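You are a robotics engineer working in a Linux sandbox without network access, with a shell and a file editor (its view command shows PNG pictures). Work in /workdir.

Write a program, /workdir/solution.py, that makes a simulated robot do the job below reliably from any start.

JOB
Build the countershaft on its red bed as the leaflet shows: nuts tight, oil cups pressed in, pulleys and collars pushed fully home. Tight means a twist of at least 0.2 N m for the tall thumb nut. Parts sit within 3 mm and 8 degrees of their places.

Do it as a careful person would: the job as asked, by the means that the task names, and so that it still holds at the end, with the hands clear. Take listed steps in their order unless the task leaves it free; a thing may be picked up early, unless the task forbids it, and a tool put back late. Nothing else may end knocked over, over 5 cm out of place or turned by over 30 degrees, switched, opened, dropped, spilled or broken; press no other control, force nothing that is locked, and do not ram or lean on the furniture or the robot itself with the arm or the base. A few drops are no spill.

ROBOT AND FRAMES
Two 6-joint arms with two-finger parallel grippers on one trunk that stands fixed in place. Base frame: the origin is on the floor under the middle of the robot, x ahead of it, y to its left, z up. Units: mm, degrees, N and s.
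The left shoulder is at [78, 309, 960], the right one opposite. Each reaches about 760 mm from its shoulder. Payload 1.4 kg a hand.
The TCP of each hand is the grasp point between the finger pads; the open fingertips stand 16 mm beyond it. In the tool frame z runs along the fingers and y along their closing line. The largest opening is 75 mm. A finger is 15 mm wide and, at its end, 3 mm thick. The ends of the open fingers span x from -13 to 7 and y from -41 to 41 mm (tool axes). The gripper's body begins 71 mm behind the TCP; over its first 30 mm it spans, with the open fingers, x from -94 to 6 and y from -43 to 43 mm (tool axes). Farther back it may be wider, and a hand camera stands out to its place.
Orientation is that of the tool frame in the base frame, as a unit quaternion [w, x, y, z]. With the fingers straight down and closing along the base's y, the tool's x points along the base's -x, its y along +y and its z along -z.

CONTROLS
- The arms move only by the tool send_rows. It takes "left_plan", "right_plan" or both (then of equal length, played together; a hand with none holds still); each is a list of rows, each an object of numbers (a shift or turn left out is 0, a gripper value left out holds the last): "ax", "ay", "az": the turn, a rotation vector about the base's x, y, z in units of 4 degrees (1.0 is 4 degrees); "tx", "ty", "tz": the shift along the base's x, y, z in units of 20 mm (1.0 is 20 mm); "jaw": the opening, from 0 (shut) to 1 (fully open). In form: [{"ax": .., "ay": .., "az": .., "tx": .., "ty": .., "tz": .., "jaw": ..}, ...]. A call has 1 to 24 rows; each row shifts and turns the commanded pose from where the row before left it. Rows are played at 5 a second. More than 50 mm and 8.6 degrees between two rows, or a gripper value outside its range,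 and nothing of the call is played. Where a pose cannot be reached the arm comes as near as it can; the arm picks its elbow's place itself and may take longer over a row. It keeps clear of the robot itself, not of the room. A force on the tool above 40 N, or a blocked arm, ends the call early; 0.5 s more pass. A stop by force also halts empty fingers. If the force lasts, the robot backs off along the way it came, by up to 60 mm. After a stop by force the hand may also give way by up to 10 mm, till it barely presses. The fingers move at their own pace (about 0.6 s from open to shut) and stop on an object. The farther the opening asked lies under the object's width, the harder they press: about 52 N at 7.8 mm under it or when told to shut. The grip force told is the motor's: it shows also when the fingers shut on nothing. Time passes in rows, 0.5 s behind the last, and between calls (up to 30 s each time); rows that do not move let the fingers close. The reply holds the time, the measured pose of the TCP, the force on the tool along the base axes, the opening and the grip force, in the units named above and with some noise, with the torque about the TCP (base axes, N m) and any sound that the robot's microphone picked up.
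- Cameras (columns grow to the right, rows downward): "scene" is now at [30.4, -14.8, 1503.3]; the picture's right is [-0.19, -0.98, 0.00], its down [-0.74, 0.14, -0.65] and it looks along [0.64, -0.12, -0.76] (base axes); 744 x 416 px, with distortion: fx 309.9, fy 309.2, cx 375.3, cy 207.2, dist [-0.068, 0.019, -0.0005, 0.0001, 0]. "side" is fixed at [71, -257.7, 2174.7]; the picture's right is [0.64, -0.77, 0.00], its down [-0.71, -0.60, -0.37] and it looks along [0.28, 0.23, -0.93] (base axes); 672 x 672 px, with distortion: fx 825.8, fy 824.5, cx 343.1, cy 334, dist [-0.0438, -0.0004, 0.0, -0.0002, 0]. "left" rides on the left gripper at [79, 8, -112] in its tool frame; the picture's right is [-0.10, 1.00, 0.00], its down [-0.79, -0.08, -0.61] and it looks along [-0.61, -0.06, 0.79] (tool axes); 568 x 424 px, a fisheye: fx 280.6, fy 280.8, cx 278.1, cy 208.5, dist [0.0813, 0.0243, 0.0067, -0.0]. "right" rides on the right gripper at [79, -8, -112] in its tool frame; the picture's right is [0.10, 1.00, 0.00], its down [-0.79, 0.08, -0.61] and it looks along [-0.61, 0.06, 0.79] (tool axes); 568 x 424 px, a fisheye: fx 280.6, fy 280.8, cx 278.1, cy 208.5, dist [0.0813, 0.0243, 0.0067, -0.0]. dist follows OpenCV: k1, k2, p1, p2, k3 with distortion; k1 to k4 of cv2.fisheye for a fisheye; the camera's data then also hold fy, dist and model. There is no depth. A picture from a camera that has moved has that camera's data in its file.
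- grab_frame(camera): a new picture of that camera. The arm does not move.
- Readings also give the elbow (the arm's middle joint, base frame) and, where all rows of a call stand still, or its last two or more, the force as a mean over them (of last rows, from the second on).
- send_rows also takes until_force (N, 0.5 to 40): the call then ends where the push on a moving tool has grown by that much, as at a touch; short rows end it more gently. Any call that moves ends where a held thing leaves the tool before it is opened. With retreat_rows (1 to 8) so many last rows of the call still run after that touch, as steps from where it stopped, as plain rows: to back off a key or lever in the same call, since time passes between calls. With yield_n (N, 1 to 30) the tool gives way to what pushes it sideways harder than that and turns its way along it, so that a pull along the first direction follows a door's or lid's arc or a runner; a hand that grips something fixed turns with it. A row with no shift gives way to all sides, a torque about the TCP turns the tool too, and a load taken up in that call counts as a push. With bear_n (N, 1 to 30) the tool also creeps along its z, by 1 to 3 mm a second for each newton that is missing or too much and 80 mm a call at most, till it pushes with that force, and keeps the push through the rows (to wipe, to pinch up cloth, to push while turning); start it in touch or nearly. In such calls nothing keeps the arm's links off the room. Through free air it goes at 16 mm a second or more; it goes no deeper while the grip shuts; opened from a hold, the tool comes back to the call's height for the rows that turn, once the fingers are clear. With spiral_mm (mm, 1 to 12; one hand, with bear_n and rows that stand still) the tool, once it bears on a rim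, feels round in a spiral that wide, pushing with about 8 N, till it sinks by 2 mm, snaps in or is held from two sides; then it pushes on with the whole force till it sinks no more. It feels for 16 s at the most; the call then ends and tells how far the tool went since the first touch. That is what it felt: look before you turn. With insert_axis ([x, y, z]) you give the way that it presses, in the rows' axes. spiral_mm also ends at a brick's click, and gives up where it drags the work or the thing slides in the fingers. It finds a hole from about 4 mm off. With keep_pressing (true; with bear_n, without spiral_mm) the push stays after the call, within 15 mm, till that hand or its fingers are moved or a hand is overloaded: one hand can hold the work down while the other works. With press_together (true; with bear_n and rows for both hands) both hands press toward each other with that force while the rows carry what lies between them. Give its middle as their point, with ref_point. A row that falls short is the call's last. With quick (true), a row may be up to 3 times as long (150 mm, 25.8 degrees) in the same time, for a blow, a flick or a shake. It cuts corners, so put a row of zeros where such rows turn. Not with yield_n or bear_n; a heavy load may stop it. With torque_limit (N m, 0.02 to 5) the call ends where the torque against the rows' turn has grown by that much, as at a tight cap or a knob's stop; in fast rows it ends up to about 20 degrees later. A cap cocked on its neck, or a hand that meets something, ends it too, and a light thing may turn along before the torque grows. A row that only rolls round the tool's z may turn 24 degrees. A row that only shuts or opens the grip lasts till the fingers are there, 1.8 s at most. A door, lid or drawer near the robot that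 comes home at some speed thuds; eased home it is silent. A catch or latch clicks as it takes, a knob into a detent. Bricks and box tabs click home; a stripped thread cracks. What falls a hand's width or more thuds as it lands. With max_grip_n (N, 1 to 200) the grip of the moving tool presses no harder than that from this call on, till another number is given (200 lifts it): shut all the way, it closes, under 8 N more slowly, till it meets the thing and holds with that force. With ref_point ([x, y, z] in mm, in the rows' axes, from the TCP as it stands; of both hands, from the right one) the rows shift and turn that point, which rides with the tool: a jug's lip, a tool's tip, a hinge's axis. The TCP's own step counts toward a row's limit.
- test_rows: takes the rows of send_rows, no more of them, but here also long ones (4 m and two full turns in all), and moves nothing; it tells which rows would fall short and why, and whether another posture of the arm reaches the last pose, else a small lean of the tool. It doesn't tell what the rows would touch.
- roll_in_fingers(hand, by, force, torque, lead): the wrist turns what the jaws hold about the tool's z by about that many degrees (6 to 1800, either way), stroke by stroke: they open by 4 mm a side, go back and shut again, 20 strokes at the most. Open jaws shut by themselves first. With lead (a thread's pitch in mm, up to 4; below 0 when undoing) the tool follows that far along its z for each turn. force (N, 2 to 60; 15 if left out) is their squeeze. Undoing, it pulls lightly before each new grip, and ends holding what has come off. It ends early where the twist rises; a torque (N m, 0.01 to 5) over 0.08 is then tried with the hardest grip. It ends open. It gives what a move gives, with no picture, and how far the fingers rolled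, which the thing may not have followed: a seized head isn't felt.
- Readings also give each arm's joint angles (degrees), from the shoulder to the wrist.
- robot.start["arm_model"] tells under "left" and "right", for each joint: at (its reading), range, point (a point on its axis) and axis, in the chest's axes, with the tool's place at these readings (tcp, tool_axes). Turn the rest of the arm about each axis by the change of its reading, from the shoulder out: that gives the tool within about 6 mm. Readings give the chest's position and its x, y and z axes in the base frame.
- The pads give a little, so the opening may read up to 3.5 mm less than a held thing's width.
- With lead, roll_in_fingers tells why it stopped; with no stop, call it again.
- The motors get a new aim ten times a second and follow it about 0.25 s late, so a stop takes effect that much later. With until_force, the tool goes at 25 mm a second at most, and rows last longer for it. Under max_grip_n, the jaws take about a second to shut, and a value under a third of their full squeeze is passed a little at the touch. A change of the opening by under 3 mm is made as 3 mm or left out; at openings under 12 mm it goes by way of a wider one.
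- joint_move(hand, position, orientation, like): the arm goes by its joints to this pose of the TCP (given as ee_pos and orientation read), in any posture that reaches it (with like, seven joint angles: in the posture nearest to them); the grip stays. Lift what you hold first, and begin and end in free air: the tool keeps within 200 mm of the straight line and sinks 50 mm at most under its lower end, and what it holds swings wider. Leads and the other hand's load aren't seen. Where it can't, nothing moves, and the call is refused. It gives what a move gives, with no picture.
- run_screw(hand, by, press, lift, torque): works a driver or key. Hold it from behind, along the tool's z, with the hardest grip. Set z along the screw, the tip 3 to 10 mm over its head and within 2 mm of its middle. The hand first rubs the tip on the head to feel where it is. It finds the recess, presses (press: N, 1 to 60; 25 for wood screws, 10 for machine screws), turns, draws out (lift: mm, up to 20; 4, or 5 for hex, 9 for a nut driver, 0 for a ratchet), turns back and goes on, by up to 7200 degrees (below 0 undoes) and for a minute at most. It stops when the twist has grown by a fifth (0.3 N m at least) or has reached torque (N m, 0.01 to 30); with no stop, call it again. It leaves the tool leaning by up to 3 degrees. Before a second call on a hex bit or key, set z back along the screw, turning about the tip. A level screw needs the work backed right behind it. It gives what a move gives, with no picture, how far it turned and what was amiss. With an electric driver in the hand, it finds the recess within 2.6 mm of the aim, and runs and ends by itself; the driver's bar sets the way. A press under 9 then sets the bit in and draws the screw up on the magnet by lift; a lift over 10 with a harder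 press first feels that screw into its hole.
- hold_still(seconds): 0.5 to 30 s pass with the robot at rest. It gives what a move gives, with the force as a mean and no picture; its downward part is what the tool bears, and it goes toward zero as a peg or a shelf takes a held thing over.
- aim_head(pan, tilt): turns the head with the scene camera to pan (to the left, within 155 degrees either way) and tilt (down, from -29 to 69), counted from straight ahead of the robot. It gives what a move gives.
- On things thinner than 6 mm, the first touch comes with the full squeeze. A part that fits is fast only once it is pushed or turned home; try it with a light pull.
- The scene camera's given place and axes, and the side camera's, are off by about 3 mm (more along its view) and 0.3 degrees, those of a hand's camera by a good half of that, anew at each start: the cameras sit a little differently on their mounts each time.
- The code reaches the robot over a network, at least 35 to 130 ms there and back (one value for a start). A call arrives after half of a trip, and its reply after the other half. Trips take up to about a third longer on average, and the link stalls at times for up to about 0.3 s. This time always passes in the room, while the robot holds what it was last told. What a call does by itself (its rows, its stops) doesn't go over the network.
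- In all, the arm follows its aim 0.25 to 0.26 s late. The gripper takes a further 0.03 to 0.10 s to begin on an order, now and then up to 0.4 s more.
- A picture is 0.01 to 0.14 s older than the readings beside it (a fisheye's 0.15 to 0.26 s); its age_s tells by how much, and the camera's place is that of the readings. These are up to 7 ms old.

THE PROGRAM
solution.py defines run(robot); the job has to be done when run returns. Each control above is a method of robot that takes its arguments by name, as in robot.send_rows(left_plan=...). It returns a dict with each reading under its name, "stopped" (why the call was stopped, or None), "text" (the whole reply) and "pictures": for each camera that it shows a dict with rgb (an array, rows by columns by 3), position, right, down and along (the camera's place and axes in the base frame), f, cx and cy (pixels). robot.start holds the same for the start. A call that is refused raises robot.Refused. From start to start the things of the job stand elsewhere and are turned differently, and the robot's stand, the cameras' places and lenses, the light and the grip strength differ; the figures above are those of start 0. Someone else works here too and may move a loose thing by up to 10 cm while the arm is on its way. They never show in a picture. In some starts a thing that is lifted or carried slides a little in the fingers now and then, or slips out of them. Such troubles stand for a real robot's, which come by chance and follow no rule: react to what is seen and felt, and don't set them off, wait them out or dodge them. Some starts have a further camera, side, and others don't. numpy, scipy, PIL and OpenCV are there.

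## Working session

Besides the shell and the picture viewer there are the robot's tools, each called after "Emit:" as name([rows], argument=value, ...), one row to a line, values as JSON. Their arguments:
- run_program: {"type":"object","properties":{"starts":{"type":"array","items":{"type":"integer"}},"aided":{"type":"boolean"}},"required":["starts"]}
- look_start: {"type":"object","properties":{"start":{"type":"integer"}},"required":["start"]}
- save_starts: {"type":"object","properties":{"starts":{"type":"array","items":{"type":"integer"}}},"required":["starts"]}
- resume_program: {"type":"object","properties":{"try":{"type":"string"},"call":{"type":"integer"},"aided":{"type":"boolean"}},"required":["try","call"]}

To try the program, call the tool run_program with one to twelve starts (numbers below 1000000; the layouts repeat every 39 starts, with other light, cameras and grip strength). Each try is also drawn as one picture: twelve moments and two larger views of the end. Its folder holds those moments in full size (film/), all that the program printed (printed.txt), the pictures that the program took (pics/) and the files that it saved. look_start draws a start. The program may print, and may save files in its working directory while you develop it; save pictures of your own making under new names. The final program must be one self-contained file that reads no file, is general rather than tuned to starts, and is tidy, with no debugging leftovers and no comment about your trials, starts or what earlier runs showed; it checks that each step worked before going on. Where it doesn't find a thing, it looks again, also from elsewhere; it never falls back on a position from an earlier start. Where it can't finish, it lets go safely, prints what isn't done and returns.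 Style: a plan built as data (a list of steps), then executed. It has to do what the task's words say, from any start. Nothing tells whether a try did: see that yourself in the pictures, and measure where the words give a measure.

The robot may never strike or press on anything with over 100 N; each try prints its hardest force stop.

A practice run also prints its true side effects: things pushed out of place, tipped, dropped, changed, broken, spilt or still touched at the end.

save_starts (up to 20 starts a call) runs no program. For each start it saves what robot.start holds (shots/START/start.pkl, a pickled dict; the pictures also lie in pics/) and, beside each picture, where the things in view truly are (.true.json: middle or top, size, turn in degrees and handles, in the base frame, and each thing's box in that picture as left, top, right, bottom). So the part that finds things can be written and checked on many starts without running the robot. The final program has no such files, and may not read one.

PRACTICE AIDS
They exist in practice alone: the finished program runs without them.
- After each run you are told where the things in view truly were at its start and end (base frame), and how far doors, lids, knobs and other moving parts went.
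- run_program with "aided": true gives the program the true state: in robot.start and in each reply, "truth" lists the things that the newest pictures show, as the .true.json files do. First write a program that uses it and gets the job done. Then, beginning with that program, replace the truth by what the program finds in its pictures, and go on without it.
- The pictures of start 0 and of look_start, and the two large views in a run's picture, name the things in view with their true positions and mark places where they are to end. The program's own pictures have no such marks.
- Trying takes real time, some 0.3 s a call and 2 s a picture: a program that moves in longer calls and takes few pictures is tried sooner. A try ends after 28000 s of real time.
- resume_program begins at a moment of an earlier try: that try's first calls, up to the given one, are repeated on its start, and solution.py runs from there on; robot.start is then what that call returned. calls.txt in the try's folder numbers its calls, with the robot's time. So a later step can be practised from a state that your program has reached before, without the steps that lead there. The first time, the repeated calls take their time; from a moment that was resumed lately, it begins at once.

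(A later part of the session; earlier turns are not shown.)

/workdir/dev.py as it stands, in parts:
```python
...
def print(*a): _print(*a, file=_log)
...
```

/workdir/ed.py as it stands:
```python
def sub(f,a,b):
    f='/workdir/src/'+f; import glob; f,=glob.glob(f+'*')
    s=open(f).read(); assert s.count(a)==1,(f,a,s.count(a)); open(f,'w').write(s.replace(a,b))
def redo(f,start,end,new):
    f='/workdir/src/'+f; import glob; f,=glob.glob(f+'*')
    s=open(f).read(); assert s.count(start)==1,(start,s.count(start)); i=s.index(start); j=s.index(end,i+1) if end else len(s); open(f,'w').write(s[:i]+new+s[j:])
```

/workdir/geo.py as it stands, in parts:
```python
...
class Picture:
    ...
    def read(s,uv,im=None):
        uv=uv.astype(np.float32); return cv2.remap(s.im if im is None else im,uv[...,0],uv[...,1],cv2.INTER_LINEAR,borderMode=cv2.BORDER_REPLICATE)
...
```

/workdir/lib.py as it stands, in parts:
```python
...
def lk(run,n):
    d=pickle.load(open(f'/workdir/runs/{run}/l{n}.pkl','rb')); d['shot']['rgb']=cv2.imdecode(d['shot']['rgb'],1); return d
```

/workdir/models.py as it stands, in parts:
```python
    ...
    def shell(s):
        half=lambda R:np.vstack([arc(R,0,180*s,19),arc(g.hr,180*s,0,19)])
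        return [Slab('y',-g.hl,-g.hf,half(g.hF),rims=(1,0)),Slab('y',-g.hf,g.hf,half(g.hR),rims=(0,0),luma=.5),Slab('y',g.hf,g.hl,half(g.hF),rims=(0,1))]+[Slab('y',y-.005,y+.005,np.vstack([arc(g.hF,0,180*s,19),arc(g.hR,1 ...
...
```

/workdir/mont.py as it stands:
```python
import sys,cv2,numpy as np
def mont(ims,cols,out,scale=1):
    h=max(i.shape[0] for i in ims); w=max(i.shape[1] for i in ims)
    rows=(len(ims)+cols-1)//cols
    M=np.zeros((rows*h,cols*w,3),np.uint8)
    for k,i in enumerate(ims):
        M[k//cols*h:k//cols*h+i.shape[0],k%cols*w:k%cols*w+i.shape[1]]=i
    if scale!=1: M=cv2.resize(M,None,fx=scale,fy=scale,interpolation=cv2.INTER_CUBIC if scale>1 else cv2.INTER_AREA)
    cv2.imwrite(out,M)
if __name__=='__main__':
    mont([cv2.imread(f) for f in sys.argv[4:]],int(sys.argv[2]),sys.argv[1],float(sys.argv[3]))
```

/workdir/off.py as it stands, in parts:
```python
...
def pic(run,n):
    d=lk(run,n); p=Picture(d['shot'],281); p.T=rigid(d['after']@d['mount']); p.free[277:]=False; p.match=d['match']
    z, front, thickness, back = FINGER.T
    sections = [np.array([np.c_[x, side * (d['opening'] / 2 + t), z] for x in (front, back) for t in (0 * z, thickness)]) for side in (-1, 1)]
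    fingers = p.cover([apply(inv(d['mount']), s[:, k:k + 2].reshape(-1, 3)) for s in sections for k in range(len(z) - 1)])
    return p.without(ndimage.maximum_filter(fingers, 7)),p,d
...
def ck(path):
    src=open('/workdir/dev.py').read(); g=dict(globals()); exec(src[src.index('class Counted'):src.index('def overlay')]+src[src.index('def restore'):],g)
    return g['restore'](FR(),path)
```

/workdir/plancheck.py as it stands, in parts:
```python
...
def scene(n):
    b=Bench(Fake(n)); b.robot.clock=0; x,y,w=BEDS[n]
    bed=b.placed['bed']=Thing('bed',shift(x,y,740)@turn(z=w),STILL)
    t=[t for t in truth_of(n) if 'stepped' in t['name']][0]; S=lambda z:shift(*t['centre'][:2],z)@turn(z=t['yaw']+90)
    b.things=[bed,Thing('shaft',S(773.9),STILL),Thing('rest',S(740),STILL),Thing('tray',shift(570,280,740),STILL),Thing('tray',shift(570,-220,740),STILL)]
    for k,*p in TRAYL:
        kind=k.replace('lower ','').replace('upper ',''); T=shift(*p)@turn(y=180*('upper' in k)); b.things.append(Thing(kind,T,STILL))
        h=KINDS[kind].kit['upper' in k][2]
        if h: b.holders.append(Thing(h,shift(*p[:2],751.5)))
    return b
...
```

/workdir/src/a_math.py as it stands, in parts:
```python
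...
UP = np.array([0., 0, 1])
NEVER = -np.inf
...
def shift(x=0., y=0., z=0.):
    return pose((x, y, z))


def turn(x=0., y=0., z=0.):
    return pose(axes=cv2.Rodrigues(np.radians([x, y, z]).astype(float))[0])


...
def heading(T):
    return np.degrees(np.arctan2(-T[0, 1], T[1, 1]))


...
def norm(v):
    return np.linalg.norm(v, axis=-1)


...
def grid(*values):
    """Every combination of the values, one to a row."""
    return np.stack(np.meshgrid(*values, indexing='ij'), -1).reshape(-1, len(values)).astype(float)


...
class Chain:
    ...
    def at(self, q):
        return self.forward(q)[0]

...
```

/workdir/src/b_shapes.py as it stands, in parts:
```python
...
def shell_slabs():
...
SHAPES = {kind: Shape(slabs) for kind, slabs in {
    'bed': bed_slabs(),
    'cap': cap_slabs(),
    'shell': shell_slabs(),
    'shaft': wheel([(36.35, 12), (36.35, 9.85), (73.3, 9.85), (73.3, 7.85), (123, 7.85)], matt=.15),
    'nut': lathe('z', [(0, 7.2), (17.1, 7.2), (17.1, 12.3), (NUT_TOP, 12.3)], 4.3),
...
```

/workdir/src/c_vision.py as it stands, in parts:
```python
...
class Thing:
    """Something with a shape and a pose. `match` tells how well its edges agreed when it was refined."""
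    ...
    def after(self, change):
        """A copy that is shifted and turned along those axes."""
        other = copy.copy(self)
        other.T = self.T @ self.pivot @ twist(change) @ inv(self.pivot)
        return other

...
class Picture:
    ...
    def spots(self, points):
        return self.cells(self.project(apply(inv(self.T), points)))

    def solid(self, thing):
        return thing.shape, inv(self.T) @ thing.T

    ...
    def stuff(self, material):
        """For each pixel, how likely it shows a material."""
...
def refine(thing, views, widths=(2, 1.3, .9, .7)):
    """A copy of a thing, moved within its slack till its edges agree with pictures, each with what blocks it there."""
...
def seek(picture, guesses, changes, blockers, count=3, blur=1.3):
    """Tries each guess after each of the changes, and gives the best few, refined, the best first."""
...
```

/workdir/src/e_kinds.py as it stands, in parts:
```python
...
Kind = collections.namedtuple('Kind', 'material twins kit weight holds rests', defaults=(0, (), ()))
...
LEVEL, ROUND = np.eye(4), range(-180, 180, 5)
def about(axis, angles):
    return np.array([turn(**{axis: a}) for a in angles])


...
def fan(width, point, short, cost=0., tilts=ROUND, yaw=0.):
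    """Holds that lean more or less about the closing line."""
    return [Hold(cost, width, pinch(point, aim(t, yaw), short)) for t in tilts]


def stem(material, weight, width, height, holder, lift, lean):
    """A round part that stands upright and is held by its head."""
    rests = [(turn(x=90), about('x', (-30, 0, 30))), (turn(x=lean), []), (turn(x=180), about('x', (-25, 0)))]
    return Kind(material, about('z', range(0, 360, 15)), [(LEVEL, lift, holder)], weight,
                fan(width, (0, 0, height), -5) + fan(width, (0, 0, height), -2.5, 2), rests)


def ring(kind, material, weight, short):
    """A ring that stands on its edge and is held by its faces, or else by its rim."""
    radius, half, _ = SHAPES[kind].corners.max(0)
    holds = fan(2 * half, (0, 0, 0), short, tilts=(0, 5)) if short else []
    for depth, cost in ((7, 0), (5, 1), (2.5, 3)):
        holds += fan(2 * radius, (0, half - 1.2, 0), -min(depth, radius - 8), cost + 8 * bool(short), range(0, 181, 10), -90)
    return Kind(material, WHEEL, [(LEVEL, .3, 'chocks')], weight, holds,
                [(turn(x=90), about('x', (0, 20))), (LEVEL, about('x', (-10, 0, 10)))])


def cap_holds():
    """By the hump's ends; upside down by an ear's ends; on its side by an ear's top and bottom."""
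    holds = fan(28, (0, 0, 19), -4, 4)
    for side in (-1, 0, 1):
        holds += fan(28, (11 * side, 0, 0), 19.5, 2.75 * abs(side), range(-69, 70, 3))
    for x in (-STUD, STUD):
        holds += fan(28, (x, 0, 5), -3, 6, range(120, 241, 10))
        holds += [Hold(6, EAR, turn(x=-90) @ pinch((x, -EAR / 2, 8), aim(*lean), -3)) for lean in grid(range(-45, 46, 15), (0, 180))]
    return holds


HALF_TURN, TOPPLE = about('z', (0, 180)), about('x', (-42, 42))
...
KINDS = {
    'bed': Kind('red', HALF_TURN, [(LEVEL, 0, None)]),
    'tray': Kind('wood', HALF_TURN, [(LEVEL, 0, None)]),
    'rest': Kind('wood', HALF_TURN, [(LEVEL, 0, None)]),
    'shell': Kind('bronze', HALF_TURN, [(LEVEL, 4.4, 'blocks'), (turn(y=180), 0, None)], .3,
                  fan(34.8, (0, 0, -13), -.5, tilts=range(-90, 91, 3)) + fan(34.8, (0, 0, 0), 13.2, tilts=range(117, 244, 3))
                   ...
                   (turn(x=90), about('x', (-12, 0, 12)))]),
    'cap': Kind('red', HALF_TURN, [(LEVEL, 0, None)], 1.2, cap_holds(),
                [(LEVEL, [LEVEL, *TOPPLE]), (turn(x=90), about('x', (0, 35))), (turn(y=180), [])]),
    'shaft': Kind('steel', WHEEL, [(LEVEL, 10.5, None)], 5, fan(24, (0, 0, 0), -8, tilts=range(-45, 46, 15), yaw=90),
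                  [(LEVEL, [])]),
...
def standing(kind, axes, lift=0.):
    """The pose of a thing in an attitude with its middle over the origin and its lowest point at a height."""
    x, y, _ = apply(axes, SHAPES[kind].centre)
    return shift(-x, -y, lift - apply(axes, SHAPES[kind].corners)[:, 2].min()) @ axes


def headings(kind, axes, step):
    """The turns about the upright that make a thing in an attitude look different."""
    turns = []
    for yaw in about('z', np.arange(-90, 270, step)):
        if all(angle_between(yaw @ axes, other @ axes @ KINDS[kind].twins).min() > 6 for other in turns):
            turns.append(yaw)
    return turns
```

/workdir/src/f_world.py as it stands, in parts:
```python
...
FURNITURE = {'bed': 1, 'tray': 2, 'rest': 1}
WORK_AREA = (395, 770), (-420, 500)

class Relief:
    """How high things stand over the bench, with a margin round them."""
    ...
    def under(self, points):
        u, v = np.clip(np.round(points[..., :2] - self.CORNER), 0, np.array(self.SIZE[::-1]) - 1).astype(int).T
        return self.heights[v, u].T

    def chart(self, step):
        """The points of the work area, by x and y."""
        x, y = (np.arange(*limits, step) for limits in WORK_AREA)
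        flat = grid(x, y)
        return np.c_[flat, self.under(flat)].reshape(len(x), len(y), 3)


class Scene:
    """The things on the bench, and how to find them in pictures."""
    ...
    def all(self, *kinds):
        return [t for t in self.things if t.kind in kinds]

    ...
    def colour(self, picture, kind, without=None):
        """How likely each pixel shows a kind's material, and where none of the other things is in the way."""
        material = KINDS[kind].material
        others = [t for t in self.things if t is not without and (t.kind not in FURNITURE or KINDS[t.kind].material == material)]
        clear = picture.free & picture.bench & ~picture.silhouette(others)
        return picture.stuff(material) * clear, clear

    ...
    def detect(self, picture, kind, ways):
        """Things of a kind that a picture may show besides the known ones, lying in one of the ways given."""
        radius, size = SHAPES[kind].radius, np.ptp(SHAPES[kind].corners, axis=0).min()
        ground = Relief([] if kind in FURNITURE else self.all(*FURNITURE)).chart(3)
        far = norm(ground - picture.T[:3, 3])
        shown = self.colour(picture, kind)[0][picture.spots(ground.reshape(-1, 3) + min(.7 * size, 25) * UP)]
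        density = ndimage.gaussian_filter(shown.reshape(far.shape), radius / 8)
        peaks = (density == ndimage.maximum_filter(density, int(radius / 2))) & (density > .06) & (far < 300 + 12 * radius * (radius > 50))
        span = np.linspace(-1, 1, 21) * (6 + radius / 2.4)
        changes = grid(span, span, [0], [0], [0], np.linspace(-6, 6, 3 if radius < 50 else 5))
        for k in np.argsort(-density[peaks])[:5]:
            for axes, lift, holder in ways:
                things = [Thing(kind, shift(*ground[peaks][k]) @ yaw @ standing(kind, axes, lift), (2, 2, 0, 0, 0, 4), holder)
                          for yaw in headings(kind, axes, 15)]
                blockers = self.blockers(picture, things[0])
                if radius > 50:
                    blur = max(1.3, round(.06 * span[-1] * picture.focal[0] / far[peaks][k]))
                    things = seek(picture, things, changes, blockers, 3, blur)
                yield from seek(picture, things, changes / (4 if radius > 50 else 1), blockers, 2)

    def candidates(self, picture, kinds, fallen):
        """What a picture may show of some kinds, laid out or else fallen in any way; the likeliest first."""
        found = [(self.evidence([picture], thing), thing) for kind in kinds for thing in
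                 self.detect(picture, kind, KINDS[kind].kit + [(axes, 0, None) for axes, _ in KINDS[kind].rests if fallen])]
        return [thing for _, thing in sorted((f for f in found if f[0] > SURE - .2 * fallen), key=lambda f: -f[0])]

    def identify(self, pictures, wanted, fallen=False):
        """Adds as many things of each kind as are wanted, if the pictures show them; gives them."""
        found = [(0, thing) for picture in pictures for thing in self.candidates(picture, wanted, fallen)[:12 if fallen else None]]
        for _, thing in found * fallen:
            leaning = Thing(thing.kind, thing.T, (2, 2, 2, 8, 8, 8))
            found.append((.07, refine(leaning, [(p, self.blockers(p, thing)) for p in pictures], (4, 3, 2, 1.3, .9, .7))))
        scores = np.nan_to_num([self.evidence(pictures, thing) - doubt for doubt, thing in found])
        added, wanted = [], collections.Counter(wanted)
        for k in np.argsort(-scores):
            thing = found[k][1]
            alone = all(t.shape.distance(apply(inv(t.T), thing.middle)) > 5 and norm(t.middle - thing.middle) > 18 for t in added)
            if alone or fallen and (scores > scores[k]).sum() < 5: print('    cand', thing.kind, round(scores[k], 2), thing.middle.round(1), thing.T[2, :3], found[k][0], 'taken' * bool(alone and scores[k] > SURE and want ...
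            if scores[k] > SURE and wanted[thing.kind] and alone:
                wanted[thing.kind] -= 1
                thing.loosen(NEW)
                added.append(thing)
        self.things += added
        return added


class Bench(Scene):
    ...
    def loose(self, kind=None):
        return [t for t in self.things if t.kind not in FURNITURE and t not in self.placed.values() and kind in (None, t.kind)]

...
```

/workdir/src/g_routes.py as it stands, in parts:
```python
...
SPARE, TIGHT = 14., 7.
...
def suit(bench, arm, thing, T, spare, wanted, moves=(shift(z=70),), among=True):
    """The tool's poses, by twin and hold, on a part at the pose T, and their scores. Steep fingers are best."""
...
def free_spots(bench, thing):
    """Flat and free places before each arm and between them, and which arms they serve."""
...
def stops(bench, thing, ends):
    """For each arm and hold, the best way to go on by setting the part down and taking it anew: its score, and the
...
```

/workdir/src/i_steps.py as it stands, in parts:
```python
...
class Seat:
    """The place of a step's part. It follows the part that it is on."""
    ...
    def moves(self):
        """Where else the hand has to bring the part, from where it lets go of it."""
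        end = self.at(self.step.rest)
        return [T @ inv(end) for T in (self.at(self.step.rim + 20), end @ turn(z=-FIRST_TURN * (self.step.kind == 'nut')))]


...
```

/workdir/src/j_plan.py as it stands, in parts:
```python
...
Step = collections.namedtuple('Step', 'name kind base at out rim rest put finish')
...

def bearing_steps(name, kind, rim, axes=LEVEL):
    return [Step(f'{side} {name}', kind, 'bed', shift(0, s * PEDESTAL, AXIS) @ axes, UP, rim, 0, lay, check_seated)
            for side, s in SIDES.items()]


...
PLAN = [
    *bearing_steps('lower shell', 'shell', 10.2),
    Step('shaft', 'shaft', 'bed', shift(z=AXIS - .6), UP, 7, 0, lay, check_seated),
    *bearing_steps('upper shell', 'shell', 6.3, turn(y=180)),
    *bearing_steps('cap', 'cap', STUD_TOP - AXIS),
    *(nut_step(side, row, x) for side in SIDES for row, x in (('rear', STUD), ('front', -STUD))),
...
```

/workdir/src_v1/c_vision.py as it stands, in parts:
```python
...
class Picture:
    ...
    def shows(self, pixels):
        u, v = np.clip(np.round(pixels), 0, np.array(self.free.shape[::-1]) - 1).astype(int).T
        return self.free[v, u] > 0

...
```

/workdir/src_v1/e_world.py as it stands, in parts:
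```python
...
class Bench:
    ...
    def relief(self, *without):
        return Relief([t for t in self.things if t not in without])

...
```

```bash
cd /workdir && cat lib.py mc.py; cat > t50.py <<'E'
from off import *
b=ck('runs/045_start12/t166.ck'); print(b.placed['bed'].T[:3,3],heading(b.placed['bed'].T))
seat=Seat(b,PLAN[1])
for t in b.loose('shell'):
    print(t.middle,t.T[2,:3],[ (p.round(),len(a)) for p,a in free_spots(b,t)])
    ends={a:suit(b,a,t,seat.at(),4,2,seat.moves())[1].max(0) for a in b.arms.values()}
    H=KINDS['shell'].holds
    for a in ends: print(a.hand,[(k,round(np.degrees(np.arctan2(H[k].T[0,2],-H[k].T[2,2]))),round(s,1)) for k,s in enumerate(ends[a]) if s>NEVER])
    on=stops(b,t,ends)
    for a in on: print(a.hand,[(k,round(s,1)) for k,s in enumerate(on[a][0]) if s>NEVER]); print('pick',[(k,round(s,1)) for k,s in enumerate(suit(b,a,t,t.T,SPARE,4)[1].max(0)) if s>NEVER])
E
python3 t50.py | sed 's/np.float64//g'
```

```text
import glob,pickle,json,sys
exec(''.join(open(f).read() for f in sorted(glob.glob('/workdir/src/[a-x]_*.py'))))
from mont import mont
np.set_printoptions(precision=2,suppress=True,linewidth=200)
def start(s): return pickle.load(open(f'/workdir/shots/{s}/start.pkl','rb'))
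def toolpose(rd,h):
    o=rd[h+'_orientation']; return pose(rd[h+'_ee_pos'],Rotation.from_quat(list(o[1:])+[o[0]]).as_matrix())
def lk(run,n):
    d=pickle.load(open(f'/workdir/runs/{run}/l{n}.pkl','rb')); d['shot']['rgb']=cv2.imdecode(d['shot']['rgb'],1); return d
from plancheck import *
import lib
rng=np.random.default_rng(int(sys.argv[1])); N=int(sys.argv[2]); only=sys.argv[3:] 
SRC={0:(465,212),1:(465,-152),3:(530,212),4:(530,-152),5:(615,212),6:(615,-152),7:(465,280),8:(530,280),9:(465,-220),10:(530,-220),11:(615,280),12:(615,-220),13:(465,348),14:(551,348),15:(499,-288),16:(636,348),17:(600,-288),2:(480,30)}
def state(n,k):
    b=scene(n)
    for j,step in enumerate(PLAN[:k+1]):
        t=min((t for t in b.loose() if t.kind==step.kind),key=lambda t:norm(t.middle[:2]-SRC[j]))
        if j<k: t.T=Seat(b,step).at(); b.placed[step.name]=t
    return b,t,Seat(b,step)
def drop(b,t,seat):
    rel=Relief([x for x in b.things+b.holders if x is not t]); a=t.middle; e=seat.at(seat.step.rim+15)[:3,3]
    r=rng.integers(len(KINDS[t.kind].rests))
    while 1:
        p=a+rng.random()*(e-a)+rng.normal(0,30,3); p[2]=rel.under(p)
        T=shift(*p)@turn(z=rng.uniform(0,360))@standing(t.kind,KINDS[t.kind].rests[r][0])
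        C=apply(T,t.shape.corners); C=np.vstack([C,(C+C.mean(0))/2]); C[:,2]=np.maximum(C[:,2],p[2]+2)
        if p[2]<757 and p[0]>400 and b.distance(C,t).min()>.5 and np.ptp(rel.under(p+grid((-6,6),(-6,6),[0])))<1: return r,T
if __name__=='__main__':
  for i in range(N):
    n=rng.integers(39); k=rng.choice([k for k in range(18) if not only or PLAN[k].kind.split()[-1] in only]); b,t,seat=state(n,k); r,t.T=drop(b,t,seat); T0=t.T; t0=time.time(); o=[]
    try:
        for _ in range(4):
            R=choose_route(b,seat,0); o.append('%s%.0f'%(R.arm.hand[0],R.score))
            if R.stop is None: break
            kind=KINDS[t.kind]; c=apply(R.stop,t.shape.centre); z=apply(R.stop,t.shape.corners)[:,2].min()
            opts=[(angle_between(y@tip@ax@kind.twins,R.stop).min(),y@standing(t.kind,ax)) for ax,tips in kind.rests for tip in tips for y in about('z',range(-90,270,45))]
            R.thing.T=shift(*c[:2],z)@min(opts,key=lambda x:x[0])[1]
        if R.thing is not t:
            b.things.remove(R.thing); b.things=[x for x in b.things if x is t or x.kind!=t.kind or x in b.placed.values()]; R=choose_route(b,seat,0); o=['%s%.0f'%(R.arm.hand[0],R.score)+'+'*(R.stop is not None)]
        res='ok'
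    except Trouble as e: res='FAIL'
    builtins.print(res,t.kind.split()[-1],r,'k',k,'n',n,apply(T0,t.shape.centre).round(),'bedframe',apply(inv(b.placed['bed'].T)@T0,t.shape.centre).round()[:2],*o,'%.0fs'%(time.time()-t0),flush=True)
    if res=='FAIL': pickle.dump((n,k,T0),open(f'/workdir/v/fail_{sys.argv[1]}_{i}.pkl','wb'))
[642.71  31.76 740.  ] -4.629309412432742
[ 535.31 -152.82  760.25] [-0.  0. -1.] [(array([449., 420., 740.]), 1), (array([521., 232., 752.]), 1), (array([513., 102., 740.]), 2), (array([ 449., -360.,  740.]), 1), (array([ 519., -174.,  751.]), 1)]
left [(45, 45, (-4.4)), (46, 48, (-3.4)), (47, 51, (-3.4)), (48, 54, (-3.6))]
right [(45, 45, (-4.6)), (46, 48, (-3.6)), (47, 51, (-3.4)), (48, 54, (-3.6))]
left []
pick [(99, (-7.5)), (100, (-8.6)), (101, (-8.1))]
right []
pick [(85, (-1.9)), (86, (-0.8)), (87, (-1.0)), (88, (-1.2)), (89, (-1.4)), (90, (-1.6)), (91, (-1.8)), (92, (-2.0)), (93, (-2.2)), (94, (-2.4)), (95, (-2.6)), (96, (-2.8)), (97, (-3.0)), (98, (-3.2)), (99, (-5.4)), (100, (-7.6)), (101, (-8.0)), (176, (-7.8)), (177, (-7.2)), (178, (-4.6)), (179, (-2.0)), (180, (-4.9)), (181, (-7.3)), (182, (-7.0))]
```

```bash
cd /workdir && cat > t51.py <<'E'
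from off import *
b=ck('runs/045_start12/t166.ck')
seat=Seat(b,PLAN[1]); t=b.loose('shell')[0]; kind=KINDS['shell']
def rng_(s):
    k=np.nonzero(s>NEVER)[0]; 
    return ' '.join('%d-%d'%(g[0],g[-1]) for g in np.split(k,np.nonzero(np.diff(k)>1)[0]+1)) if len(k) else '-'
for point,arms in list(free_spots(b,t))[2:]:
    a=arms[-1]; axes,tips=kind.rests[0]
    for yaw in about('z',range(-180,180,45)):
        lying=shift(*point)@yaw@standing('shell',axes)
        print(point.round(),round(heading(yaw)),'pick',rng_(suit(b,a,t,lying,SPARE,4)[1].max(0)[:104]),'| drop95',rng_(suit(b,a,t,shift(*point)@yaw@standing('shell',tips[2]),10,2)[1].max(0)[:104]))
print(a.chain.limits)
E
python3 t51.py
```

```text
[513. 102. 740.] -180 pick 43-43 | drop95 11-16
[513. 102. 740.] -135 pick 40-42 | drop95 9-16
[513. 102. 740.] -90 pick - | drop95 13-16
[513. 102. 740.] -45 pick - | drop95 -
[513. 102. 740.] 0 pick 43-43 | drop95 67-72
[513. 102. 740.] 45 pick 40-42 | drop95 64-72
[513. 102. 740.] 90 pick - | drop95 68-71
[513. 102. 740.] 135 pick - | drop95 -
[ 449. -360.  740.] -180 pick 26-44 | drop95 0-18
[ 449. -360.  740.] -135 pick 19-25 30-44 | drop95 0-18 48-56
[ 449. -360.  740.] -90 pick 19-42 | drop95 0-10 48-68
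[ 449. -360.  740.] -45 pick 25-44 | drop95 57-74
[ 449. -360.  740.] 0 pick 26-44 | drop95 58-74
[ 449. -360.  740.] 45 pick 19-25 30-44 | drop95 60-74 95-103
[ 449. -360.  740.] 90 pick 19-42 | drop95 0-12 59-65 95-103
[ 449. -360.  740.] 135 pick 25-44 | drop95 0-18
[ 519. -174.  751.] -180 pick 31-40 | drop95 0-18
[ 519. -174.  751.] -135 pick 31-40 | drop95 0-18
[ 519. -174.  751.] -90 pick 26-40 | drop95 0-10 57-60
[ 519. -174.  751.] -45 pick 24-27 29-40 | drop95 61-74 100-103
[ 519. -174.  751.] 0 pick 31-40 | drop95 61-75
[ 519. -174.  751.] 45 pick 31-40 | drop95 61-74
[ 519. -174.  751.] 90 pick 26-40 | drop95 0-5 59-67 70-74
[ 519. -174.  751.] 135 pick 24-27 29-40 | drop95 0-18 53-58
[[-148.  173.]
 [ -88.  118.]
 [  16.  175.]
 [ -88.   88.]
 [   2.  178.]
 [-118.  118.]]
```

```bash
cd /workdir && cp -r src src_045 && grep -n "'shell'" src/*.py | cut -c1-140; cat runs/045_start3/printed.txt | cut -c1-120; awk '/^== shaft/{p=1} p' runs/045_start3/log.txt | grep -v "furniture\|cand bed\|cand tray\|^    fit" | sed 's/ \+/ /g' | cut -c1-130 | sed -n 12,60p
```

```text
src/b_shapes.py:180:    'shell': shell_slabs(),
src/e_kinds.py:61:    'shell': Kind('bronze', HALF_TURN, [(LEVEL, 4.4, 'blocks'), (turn(y=180), 0, None)], .3,
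src/i_steps.py:42:                   for lean in (0, -8, 8, -16, 16)[:5 if thing.kind == 'shell' else 1]]
src/i_steps.py:103:        return norm(miss[:3] * (1, 1 + (thing.kind == 'shell'), 1)) < 2.4 and norm(miss[3:]) < 10
src/j_plan.py:34:    *bearing_steps('lower shell', 'shell', 10.2),
src/j_plan.py:36:    *bearing_steps('upper shell', 'shell', 6.3, turn(y=180)),
drops [0, 2, 9, 17]
TROUBLE left lower shell c 42 look 16 DROPPED
TROUBLE right lower shell c 133 look 38 the shell has shifted too far in the fingers
TROUBLE right lower shell c 165 look 45 the shell has shifted too far in the fingers
TROUBLE right lower shell c 187 look 48 the shell is no longer where it was
TROUBLE shaft c 239 look 61 DROPPED
TROUBLE shaft c 265 look 69 the shaft is no longer where it was
TROUBLE shaft c 284 look 75 the shaft is no longer where it was
TROUBLE shaft c 298 look 78 the shaft is no longer where it was
TROUBLE shaft c 311 look 81 the shaft is no longer where it was
GAVE UP shaft
end: real 862 cpu 145 calls 315 pics 81 MB 470
 held 0.50 [ 0. 0.1 0.1 0.2 -0. 0. ] true-est [0.3 0.8 0.4] 0
shaft: DROPPED
CHECKPOINT t239 call 239 clock 476.0 real 707
 cand rest 1.52 [413.8 3.9 753.3] [-0. -0. 1.] 0 taken
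 look 62 c247 r m0.73 d [ 0.1 -0.4 0.5 -0.1 -0.1 -0.1] p 1.0
 look 63 c250 r m0.75 d [-0.3 0. -0.5 -0.1 0. -0. ] p 1.0
 look 64 c254 r m0.75 d [ 0.8 0.9 1.2 0.2 -0.1 0.1] p 1.0
 look 65 c257 l m0.74 d [-0.3 0.6 0.6 -0. 0.1 -0.2] p 1.0
 look 66 c259 l m0.72 d [-0.1 0.1 -0.5 0.1 -0. -0. ] p 1.0
 look 67 c261 l m0.75 d [-0.1 0.3 0.2 -0.1 0. -0.1] p 1.0
 cand shaft 1.02 [447.2 7.9 763.4] [-0. 0. 1.] 0 
 cand shaft 0.96 [448.3 5.2 763.5] [ 0.15 -0.03 0.99] 0.07 
 cand shaft 0.91 [474.1 -26.3 762.5] [-0. -0. 1.] 0 
 cand shaft 0.79 [473.4 -22.8 767.7] [-0.01 0. 1. ] 0.07 
 look 68 c263 l m0.67 d [ 1.1 0.6 0.2 0.1 -0. 0. ] p -1.0
 cand shaft 1.1 [474.1 -26.3 762.5] [-0. -0. 1.] 0 taken
 cand shaft 1.09 [473.2 -28.7 762.5] [0. 0. 1.] 0 
 cand shaft 1.06 [474.3 -30.6 755.4] [-0.05 0.01 1. ] 0.07 
 cand shaft 1.01 [475.8 -35.2 751.5] [ 0.07 -0.06 1. ] 0.07 
 cand shaft 1.01 [489.2 -65.2 752. ] [0. 0. 1.] 0 
== shaft left score -6.5 [474.13 -26.31 762.52] z [ 0.05 -0.52 -0.85] [ 0.34 -0.47 -0.81] stop None c 263 t 527.4
 look 69 c265 l m0.57 d [0.4 0. 0.2 0. 0.1 0. ] p -1.0
 found 0.27 [-0.5 0.2 -0. 0.1 0. -0.3] 0.28 [-0.7 1.6 0. 0. 0. -1.1]
shaft: the shaft is no longer where it was
CHECKPOINT t265 call 265 clock 531.6 real 758
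 cand rest 1.53 [413.8 3.9 753.3] [-0. -0. 1.] 0 taken
 look 70 c273 r m0.76 d [ 0.6 -0.3 -0.2 0. -0.1 -0.1] p 0.7
 look 71 c275 r m0.73 d [ 0.1 -0.8 -0.6 0.1 0.1 0.1] p 0.8
 cand shaft 1.06 [459.5 2.2 752.9] [0.05 0.01 1. ] 0.07 
 cand shaft 1.06 [453.6 1.2 763.4] [0. 0. 1.] 0 
 cand shaft 0.98 [449.3 -1.2 773.9] [0. 0. 1.] 0 
 cand shaft 0.89 [447.7 2.1 774.3] [-0.08 0.02 1. ] 0.07 
 look 72 c277 r m0.73 d [-1.5 -0.5 -0.3 -0.3 -0.1 -0.1] p -1.0
 look 73 c279 r m0.81 d [ 1.4 1.2 0.5 0.2 0.1 -0.1] p 1.0
 look 74 c281 r m0.73 d [ 0.1 -0.1 -0.7 0.1 0. 0.1] p 1.0
 cand shaft 1.1 [451.4 3.5 763.4] [-0. -0. 1.] 0 taken
 cand shaft 1.06 [457.8 2.8 754.9] [0.19 0.01 0.98] 0.07 
== shaft right score -4.4 [451.43 3.46 763.42] z [ 0. -0. -1.] [ 0.64 0.05 -0.77] stop None c 281 t 568.4
 look 75 c284 r m0.60 d [ 0.2 -0.3 1. -0.1 -0.2 -0.1] p -1.0
 found 0.19 [ 0.1 -0.3 0. 0. 0. -1.1] 0.2 [ 5. -7.6 -0. -0.1 -0.1 3.1]
shaft: the shaft is no longer where it was
CHECKPOINT t284 call 284 clock 578.5 real 799
 cand rest 1.53 [413.7 3.8 753.3] [-0. 0. 1.] 0 taken
 look 76 c292 r m0.77 d [-0.9 0.4 -0.5 -0. 0.2 0.1] p 1.0
 look 77 c294 r m0.73 d [ 0.4 -0.1 -0.1 0.1 0. 0. ] p 1.0
 cand shaft 1.11 [452.5 3.8 763.4] [0. 0. 1.] 0 taken
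 cand shaft 1.06 [458.2 3. 754.6] [-0.09 0.01 1. ] 0.07 
== shaft left score -5.0 [452.52 3.77 763.42] z [-0.04 -0.31 -0.95] [ 0.5 -0.22 -0.84] stop None c 294 t 601.8
 look 78 c298 l m0.51 d [ 0.1 0.5 -0.1 0.1 -0.1 0.1] p -1.0
```

```bash
cd /workdir && R=runs/045_start3; python3 mont.py v/m.jpg 3 0.33 $R/o66.jpg $R/o67.jpg $R/o68.jpg $R/o70.jpg $R/o71.jpg $R/o75.jpg; python3 - <<'E'
from off import *
for n in (66,70,75):
    d=lk('045_start3',n); print(n,d['call'],[(x['name'],np.round(x['centre']).tolist(),x['yaw'],x['tilt']) for x in d['truth'] if 'shaft' in x['name'] ],[(k,T[:3,3].round(),round(heading(T))) for k,T,_,_ in d['things'] if k in('bed','shaft','rest')])
E
cat runs/045_start9/printed.txt | cut -c1-100
```

```text
66 259 [('countershaft bed', [610.0, 10.0, 786.0], -85.0, 0), ('stepped countershaft', [455.0, 1.0, 752.0], -66.0, 82)] [('bed', array([616.,  12., 740.]), 5), ('rest', array([414.,   4., 740.]), 23)]
70 273 [('countershaft bed', [610.0, 10.0, 786.0], -85.0, 0), ('stepped countershaft', [455.0, 1.0, 752.0], -66.0, 82)] [('bed', array([616.,  12., 740.]), 5), ('rest', array([414.,   4., 740.]), 24)]
75 284 [('countershaft bed', [610.0, 10.0, 786.0], -85.0, 0), ('stepped countershaft', [455.0, 1.0, 752.0], -66.0, 82)] [('bed', array([616.,  12., 740.]), 5), ('rest', array([414.,   4., 740.]), 24), ('shaft', array([451.,   3., 763.]), 25)]
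drops [2, 7, 9, 17]
TROUBLE shaft c 99 look 31 DROPPED
TROUBLE shaft c 119 look 36 no hand can take the shaft to its place
TROUBLE shaft c 124 look 36 no hand can take the shaft to its place
TROUBLE shaft c 126 look 36 no hand can take the shaft to its place
TROUBLE shaft c 128 look 36 no hand can take the shaft to its place
GAVE UP shaft
end: real 417 cpu 70 calls 129 pics 36 MB 486
```

View /workdir/v/m.jpg

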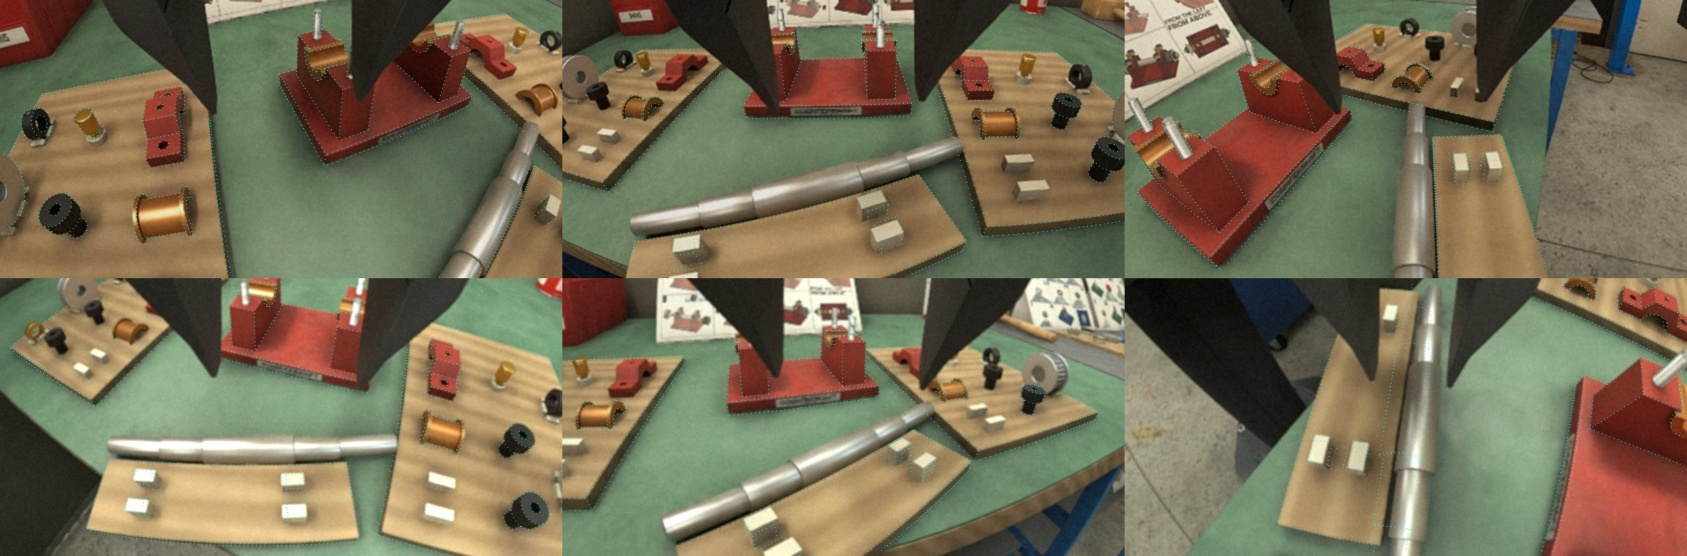

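```bash
cd /workdir && cat > e1.py <<'E'
from ed import *
sub('b',"    'shell': shell_slabs(),\n","    'lower shell': shell_slabs(),\n    'upper shell': shell_slabs(),\n")
redo('e',"    'shell': Kind('bronze'","    'cap': Kind(","""    'lower shell': shell(LEVEL, 4.4, 'blocks'),
    'upper shell': shell(turn(y=180), 0, None),
""")
sub('e','def cap_holds():','''def shell(*kit):
    """Half a bearing, held by its end faces, or else across its flanges."""
    holds = (fan(34.8, (0, 0, -13), -.5, tilts=range(-90, 91, 3)) + fan(34.8, (0, 0, 0), 13.2, tilts=range(117, 244, 3))
             + fan(34.8, (0, 0, -11.5), -.5, 3, (-51, -48, -45, 45, 48, 51))
             + fan(35, (0, 0, -2), -5, 6, yaw=90) + fan(35, (0, 0, -2.5), 0, 8, range(165, 196, 5), 90))
    rests = [(LEVEL, [*about('y', (-95, -50, 0, 50, 95)), *TOPPLE]), (turn(y=180), [*about('y', (-35, 0, 35)), *TOPPLE]),
             (turn(x=90), about('x', (-12, 0, 12)))]
    return Kind('bronze', HALF_TURN, kit, .3, holds, rests)


def cap_holds():''')
s=open('src/e_kinds.py').read()
for a,b in (("[(LEVEL, lift, holder)]","(LEVEL, lift, holder)"),("[(LEVEL, .3, 'chocks')]","(LEVEL, .3, 'chocks')"),("[(LEVEL, 0, None)]","(LEVEL, 0, None)"),("[(LEVEL, 10.5, None)]","(LEVEL, 10.5, None)")): s=s.replace(a,b)
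open('src/e_kinds.py','w').write(s)
sub('i',"[:5 if thing.kind == 'shell' else 1]","[:5 if 'shell' in thing.kind else 1]")
sub('i',"(thing.kind == 'shell')","('shell' in thing.kind)")
sub('j',"""def bearing_steps(name, kind, rim, axes=LEVEL):
    return [Step(f'{side} {name}',""","""def bearing_steps(kind, rim, axes=LEVEL):
    return [Step(f'{side} {kind}',""")
sub('j',"'lower shell', 'shell', 10.2","'lower shell', 10.2"); sub('j',"'upper shell', 'shell', 6.3","'upper shell', 6.3"); sub('j',"('cap', 'cap', ","('cap', ")
sub('f',"WORK_AREA = (395, 770)","WORK_AREA = (395, 795)")
sub('f',"KINDS[kind].kit + [","[KINDS[kind].kit] + [")
redo('f',"        ground = Relief([] if kind in FURNITURE","    def candidates","""        relief = Relief([] if kind in FURNITURE else self.all(*FURNITURE))
        ground = relief.chart(3)
        far = norm(ground - picture.T[:3, 3])
        shown = self.colour(picture, kind)[0][picture.spots(ground.reshape(-1, 3) + min(.7 * size, 25) * UP)]
        density = ndimage.gaussian_filter(shown.reshape(far.shape), radius / 8)
        peaks = (density == ndimage.maximum_filter(density, int(radius / 2))) & (density > .06) & (far < 300 + 12 * radius * (radius > 50))
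        span = np.linspace(-1, 1, 21) * (6 + radius / 2.4)
        changes = grid(span, span, [0], [0], [0], np.linspace(-6, 6, 3 if radius < 50 else 5))
        fine = changes / (4 if radius > 50 else 1)
        for spot, (axes, lift, holder) in itertools.product(ground[peaks][np.argsort(-density[peaks])[:5]], ways):
            things = [Thing(kind, shift(*spot) @ yaw @ standing(kind, axes, lift), (2, 2, 0, 0, 0, 4), holder)
                      for yaw in headings(kind, axes, 15)]
            blockers = self.blockers(picture, things[0])
            if radius > 50:
                blur = max(1.3, round(.06 * span[-1] * picture.focal[0] / norm(spot - picture.T[:3, 3])))
                things = seek(picture, things, changes, blockers, 3, blur)
            for thing in seek(picture, things, fine, blockers, 2):
                rise = relief.under(thing.middle) - spot[2]
                yield seek(picture, [thing.after(picture.ray(thing) * rise)], fine / 2, blockers)[0] if 1 < abs(rise) < 30 else thing

""")
redo('f',"        found = [(0, thing) for picture in pictures","        scores = np.nan_to_num","""        found = []
        for picture in pictures:
            for thing in self.candidates(picture, wanted, fallen)[:12 if fallen else None]:
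                found += [(0, thing)] + [(.07, self.lean(thing, picture, other)) for other in pictures * fallen if other is not picture]
""")
sub('f',"    def identify(self","""    def lean(self, thing, picture, other):
        \"\"\"A thing from one picture at the height and the slant that another one shows.\"\"\"
        thing = Thing(thing.kind, thing.T, (2, 2, 2, 8, 8, 8))
        views = [(p, self.blockers(p, thing)) for p in (picture, other)]
        guesses = [refine(thing.after(picture.ray(thing) * rise), views, (4, 3, 2, 1.3, .9, .7)) for rise in (-6, 0, 6)]
        return max(guesses, key=lambda t: t.match)

    def identify(self""")
sub('c',"    def solid(self, thing):","""    def ray(self, thing):
        \"\"\"The change that raises a thing by a mm along the line of sight.\"\"\"
        sight = thing.middle - self.T[:3, 3]
        return np.r_[sight / sight[2], 0, 0, 0]

    def solid(self, thing):""")
s=open('plancheck.py').read()
s=s.replace("kind=k.replace('lower ','').replace('upper ','')","kind=k").replace("kit['upper' in k][2]","kit[2]"); open('plancheck.py','w').write(s)
s=open('off.py').read()
s+='''
def scene_of(d,holders=[]):
    S=Scene(); S.things=[Thing(('lower shell' if T[2,2]>0 else 'upper shell') if k=='shell' else k,T) for k,T,_,_ in d['things']]; S.holders=holders; return S
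SHAPES['shell']=SHAPES['lower shell']; KINDS['shell']=KINDS['lower shell']
_ck=ck
def ck(path):
    b=_ck(path)
    for t in b.things:
        if t.kind=='shell': t.kind='lower shell' if t.T[2,2]>0 else 'upper shell'
    return b
'''
open('off.py','w').write(s)
E
python3 e1.py && cat > t52.py <<'E'
from off import *
import time,builtins
def test(run,a,b,kind):
    A,_,d=pic(run,a); B,_,d=pic(run,b); S=scene_of(d); t0=time.time()
    builtins.print(run,a,b,kind); r=S.identify([A,B],{kind:1},True); builtins.print('  %.1fs'%(time.time()-t0))
if __name__=='__main__':
    test('045_start3',66,67,'shaft');test('045_start3',66,68,'shaft');test('045_start3',70,71,'shaft');test('045_start3',76,77,'shaft')
    test('045_start12',17,18,'lower shell')
E
python3 t52.py; grep -n "cand oil\|^oil\|oil cup:\|  look" runs/045_start8/log.txt | grep -B3 "cand oil" | tail -12 | sed 's/ \+/ /g' | cut -c1-100;  grep -n "cand oil\|  look" runs/045_start40/log.txt | grep -B3 "cand oil" | tail -8 | sed 's/ \+/ /g' | cut -c1-100; grep -n "cand oil\|  look" runs/045_start13/log.txt | grep -B3 "cand oil" | tail -8 | sed 's/ \+/ /g' | cut -c1-100
```

```text
045_start3 66 67 shaft
    cand shaft 1.09 [460.7   2.  752. ] [-0.  0.  1.] 0 taken
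    cand shaft 0.9 [474.1 -26.3 762.5] [-0. -0.  1.] 0 
    cand shaft 0.85 [473.  -33.  749.7] [-0.11  0.03  0.99] 0.07 
    cand shaft 0.82 [459.    1.2 747.5] [-0.16 -0.01  0.99] 0.07 
  2.5s
045_start3 66 68 shaft
    cand shaft 1.1 [474.1 -26.3 762.5] [-0. -0.  1.] 0 taken
    cand shaft 1.09 [473.3 -28.7 762.5] [-0.  0.  1.] 0 
    cand shaft 1.07 [474.4 -30.8 754.8] [-0.11  0.01  0.99] 0.07 
    cand shaft 1.02 [475.3 -35.2 749.7] [-0.06 -0.03  1.  ] 0.07 
    cand shaft 1.01 [489.  -65.6 752. ] [0. 0. 1.] 0 
    cand shaft 0.85 [486.7 -73.3 745.3] [0.07 0.02 1.  ] 0.07 
  2.5s
045_start3 70 71 shaft
    cand shaft 1.13 [460.1   2.  752. ] [0. 0. 1.] 0 taken
    cand shaft 1.0 [458.1   1.6 755.3] [-0.13 -0.01  0.99] 0.07 
    cand shaft 0.97 [449.2  -1.7 773.9] [0. 0. 1.] 0 
    cand shaft 0.96 [458.9   1.4 745.5] [-0.15  0.05  0.99] 0.07 
  2.0s
045_start3 76 77 shaft
    cand shaft 1.14 [460.6   1.6 752. ] [0. 0. 1.] 0 taken
    cand shaft 0.8 [459.    1.5 744.4] [0.05 0.05 1.  ] 0.07 
  1.6s
045_start12 17 18 lower shell
  1.1s
16: look 12 c29 r m0.70 d [ 0. -0.2 1.2 -0.1 0.1 -0.1] p 1.0
29: cand oil cup 1.4 [623.3 276.3 768.8] [-0. 0. 1.] 0 taken
33: cand oil cup 1.32 [ 622.6 -222.9 768.8] [-0. 0. 1.] 0 taken
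--
838: look 159 c1085 l m0.73 d [ 0.9 0.7 0.4 0.2 -0.3 0.2] p -1.0
840: look 160 c1088 l m0.73 d [ 0.1 -0.9 -0.2 -0.1 0.2 -0.2] p -0.8
841: look 161 c1090 l m0.74 d [-0.5 -1.3 -0.3 -0.1 0.1 0.1] p 1.0
842: cand oil cup 1.2 [644.9 166.1 746.6] [-0.03 1. -0.07] 0.07 taken
843: cand oil cup 1.16 [642.1 166.5 748.5] [-0. 1. -0.] 0 
844: cand oil cup 1.14 [645. 171.4 748.8] [ 0.01 0.98 -0.21] 0.07 
845: cand oil cup 1.11 [643.1 170.3 750.4] [-0.04 0.96 -0.27] 0.07 
846: cand oil cup 1.11 [641.2 162.6 748.3] [0. 0.98 0.17] 0 
872: look 162 c1056 r m0.72 d [ 0.4 -0.5 -0.4 -0.1 0. -0.1] p -1.0
874: look 163 c1058 r m0.78 d [0.1 1.6 0.5 0.2 0.1 0.3] p 1.0
875: look 164 c1061 r m0.72 d [ 0.1 -0.4 -0.7 -0.1 -0. -0.1] p 1.0
876: cand oil cup 1.26 [687.5 -85.9 748.3] [-0. 0.98 0.17] 0 taken
877: cand oil cup 1.25 [688.1 -85.1 748. ] [-0.02 1. 0.09] 0.07 
878: cand oil cup 1.25 [688.2 -85.2 747.9] [0.01 1. 0.09] 0.07 
879: cand oil cup 1.23 [688.6 -85.5 747.7] [-0.02 0.99 0.1 ] 0.07 
880: cand oil cup 1.23 [687.5 -85.6 748.3] [0. 0.98 0.17] 0 
937: look 189 c1127 r m0.72 d [-0.2 -0.6 -0.3 0. 0.1 -0.1] p -1.0
939: look 190 c1130 r m0.72 d [ 0.7 -0.1 0.4 0. -0. 0.2] p 0.9
940: look 191 c1133 r m0.73 d [-0.2 0.6 -0.3 0. -0.1 -0.1] p -1.0
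941: cand oil cup 1.14 [633.1 -98.4 748.5] [-0. 1. -0.] 0 taken
942: cand oil cup 0.97 [633. -95.9 748.3] [-0. 0.98 0.17] 0 
943: cand oil cup 0.87 [636.5 -99.7 748.5] [-0. 1. -0.] 0 
944: cand oil cup 0.86 [629.4 -99.5 746.9] [ 0. 0.99 -0.16] 0.07 
945: cand oil cup 0.84 [631.3 -96.1 749.6] [-0.02 0.99 0.1 ] 0.07 
```

```bash
cd /workdir && grep -h "cand shaft.*taken" runs/04[45]*/log.txt runs/037*/log.txt | awk '{printf "%s ", $3}'; echo; cat > t53.py <<'E'
from t52 import *
A,_,d=pic('045_start12',17); P=grid(range(700,900),range(50,300),[748]); s=A.stuff('bronze')[A.spots(P)]; print(P[s>.5].mean(0), A.T[:3,3])
for run,a,b in (('045_start8',160,161),('045_start8',159,161),('045_start40',163,164),('045_start13',190,191)):
    test(run,a,b,'oil cup'); d=lk(run,b); bed=[T for k,T,_,_ in d['things'] if k=='bed'][0]; tb=[x for x in d['truth'] if 'bed' in x['name']][0]
    print([((np.array(x['centre'])-tb['centre']+bed[:3,3]+[0,0,46]).round(),x['tilt']) for x in d['truth'] if 'cup' in x['name']])
E
python3 t53.py; python3 mont.py v/m.jpg 3 0.33 runs/045_start8/o16[01].jpg runs/045_start40/o16[34].jpg runs/045_start13/o19[01].jpg
```

```text
1.43 1.41 1.52 1.45 1.5 1.5 1.44 1.53 1.53 1.52 1.52 1.42 1.1 1.1 1.11 1.11 1.53 1.52 1.54 1.46 1.2 1.43 1.53 1.42 1.47 1.5 1.54 1.5 1.48 
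[783.59 151.36 748.  ] [520.37 117.69 891.5 ]
045_start8 160 161 oil cup
    cand oil cup 1.21 [649.2 166.1 742.2] [0.01 1.   0.07] 0.07 taken
    cand oil cup 1.21 [643.2 165.8 748.3] [ 0.02  0.99 -0.13] 0.07 
    cand oil cup 1.2 [637.3 168.  755.1] [ 0.01  0.97 -0.23] 0.07 
    cand oil cup 1.13 [641.7 166.5 748.5] [-0.  1. -0.] 0 
    cand oil cup 1.12 [645.9 171.7 748.2] [ 0.03  0.98 -0.22] 0.07 
    cand oil cup 0.94 [636.5 161.1 755.3] [ 0. -0. -1.] 0 
    cand oil cup 0.84 [634.7 161.  754.4] [ 0.02 -0.06 -1.  ] 0.07 
  1.8s
[(array([638., 168., 754.]), 118)]
045_start8 159 161 oil cup
    cand oil cup 1.3 [654.3 173.4 741.9] [-0.03  0.96 -0.29] 0.07 taken
    cand oil cup 1.12 [645.9 172.  748.5] [ 0.  1. -0.] 0 
    cand oil cup 1.05 [643.6 166.5 748.3] [-0.    0.98  0.17] 0 
    cand oil cup 1.01 [642.  164.  748.3] [-0.    0.98  0.17] 0 
    cand oil cup 0.94 [642.4 166.4 744.4] [0.   0.9  0.43] 0.07 
    cand oil cup 0.92 [632.7 162.4 751.7] [-0.09  0.89  0.45] 0.07 
    cand oil cup 0.89 [635.4 166.  748.5] [-0.  1.  0.] 0 
    cand oil cup 0.88 [634.5 170.7 750.5] [-0.07  0.95 -0.31] 0.07 
  0.8s
[(array([638., 168., 754.]), 118)]
045_start40 163 164 oil cup
    cand oil cup 1.25 [687.4 -86.  748.3] [-0.    0.98  0.17] 0 taken
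    cand oil cup 1.25 [688.  -85.2 748. ] [0.01 1.   0.09] 0.07 
    cand oil cup 1.23 [687.3 -85.5 748.3] [-0.    0.98  0.17] 0 
    cand oil cup 1.22 [688.3 -85.2 747.9] [0.   1.   0.09] 0.07 
    cand oil cup 1.22 [687.5 -85.4 748.5] [0.01 0.99 0.1 ] 0.07 
  1.6s
[(array([617.,  80., 841.]), 0)]
045_start13 190 191 oil cup
    cand oil cup 1.1 [632.8 -98.3 748.5] [-0.  1. -0.] 0 taken
    cand oil cup 0.98 [633.1 -95.9 748.3] [0.   0.98 0.17] 0 
    cand oil cup 0.89 [636.7 -99.6 748.5] [-0.  1. -0.] 0 
    cand oil cup 0.86 [631.4 -96.2 749.5] [-0.    0.99  0.13] 0.07 
    cand oil cup 0.84 [ 627.6 -101.1  750. ] [ 0.01  0.99 -0.1 ] 0.07 
  1.3s
[(array([602., 104., 841.]), 0)]
```

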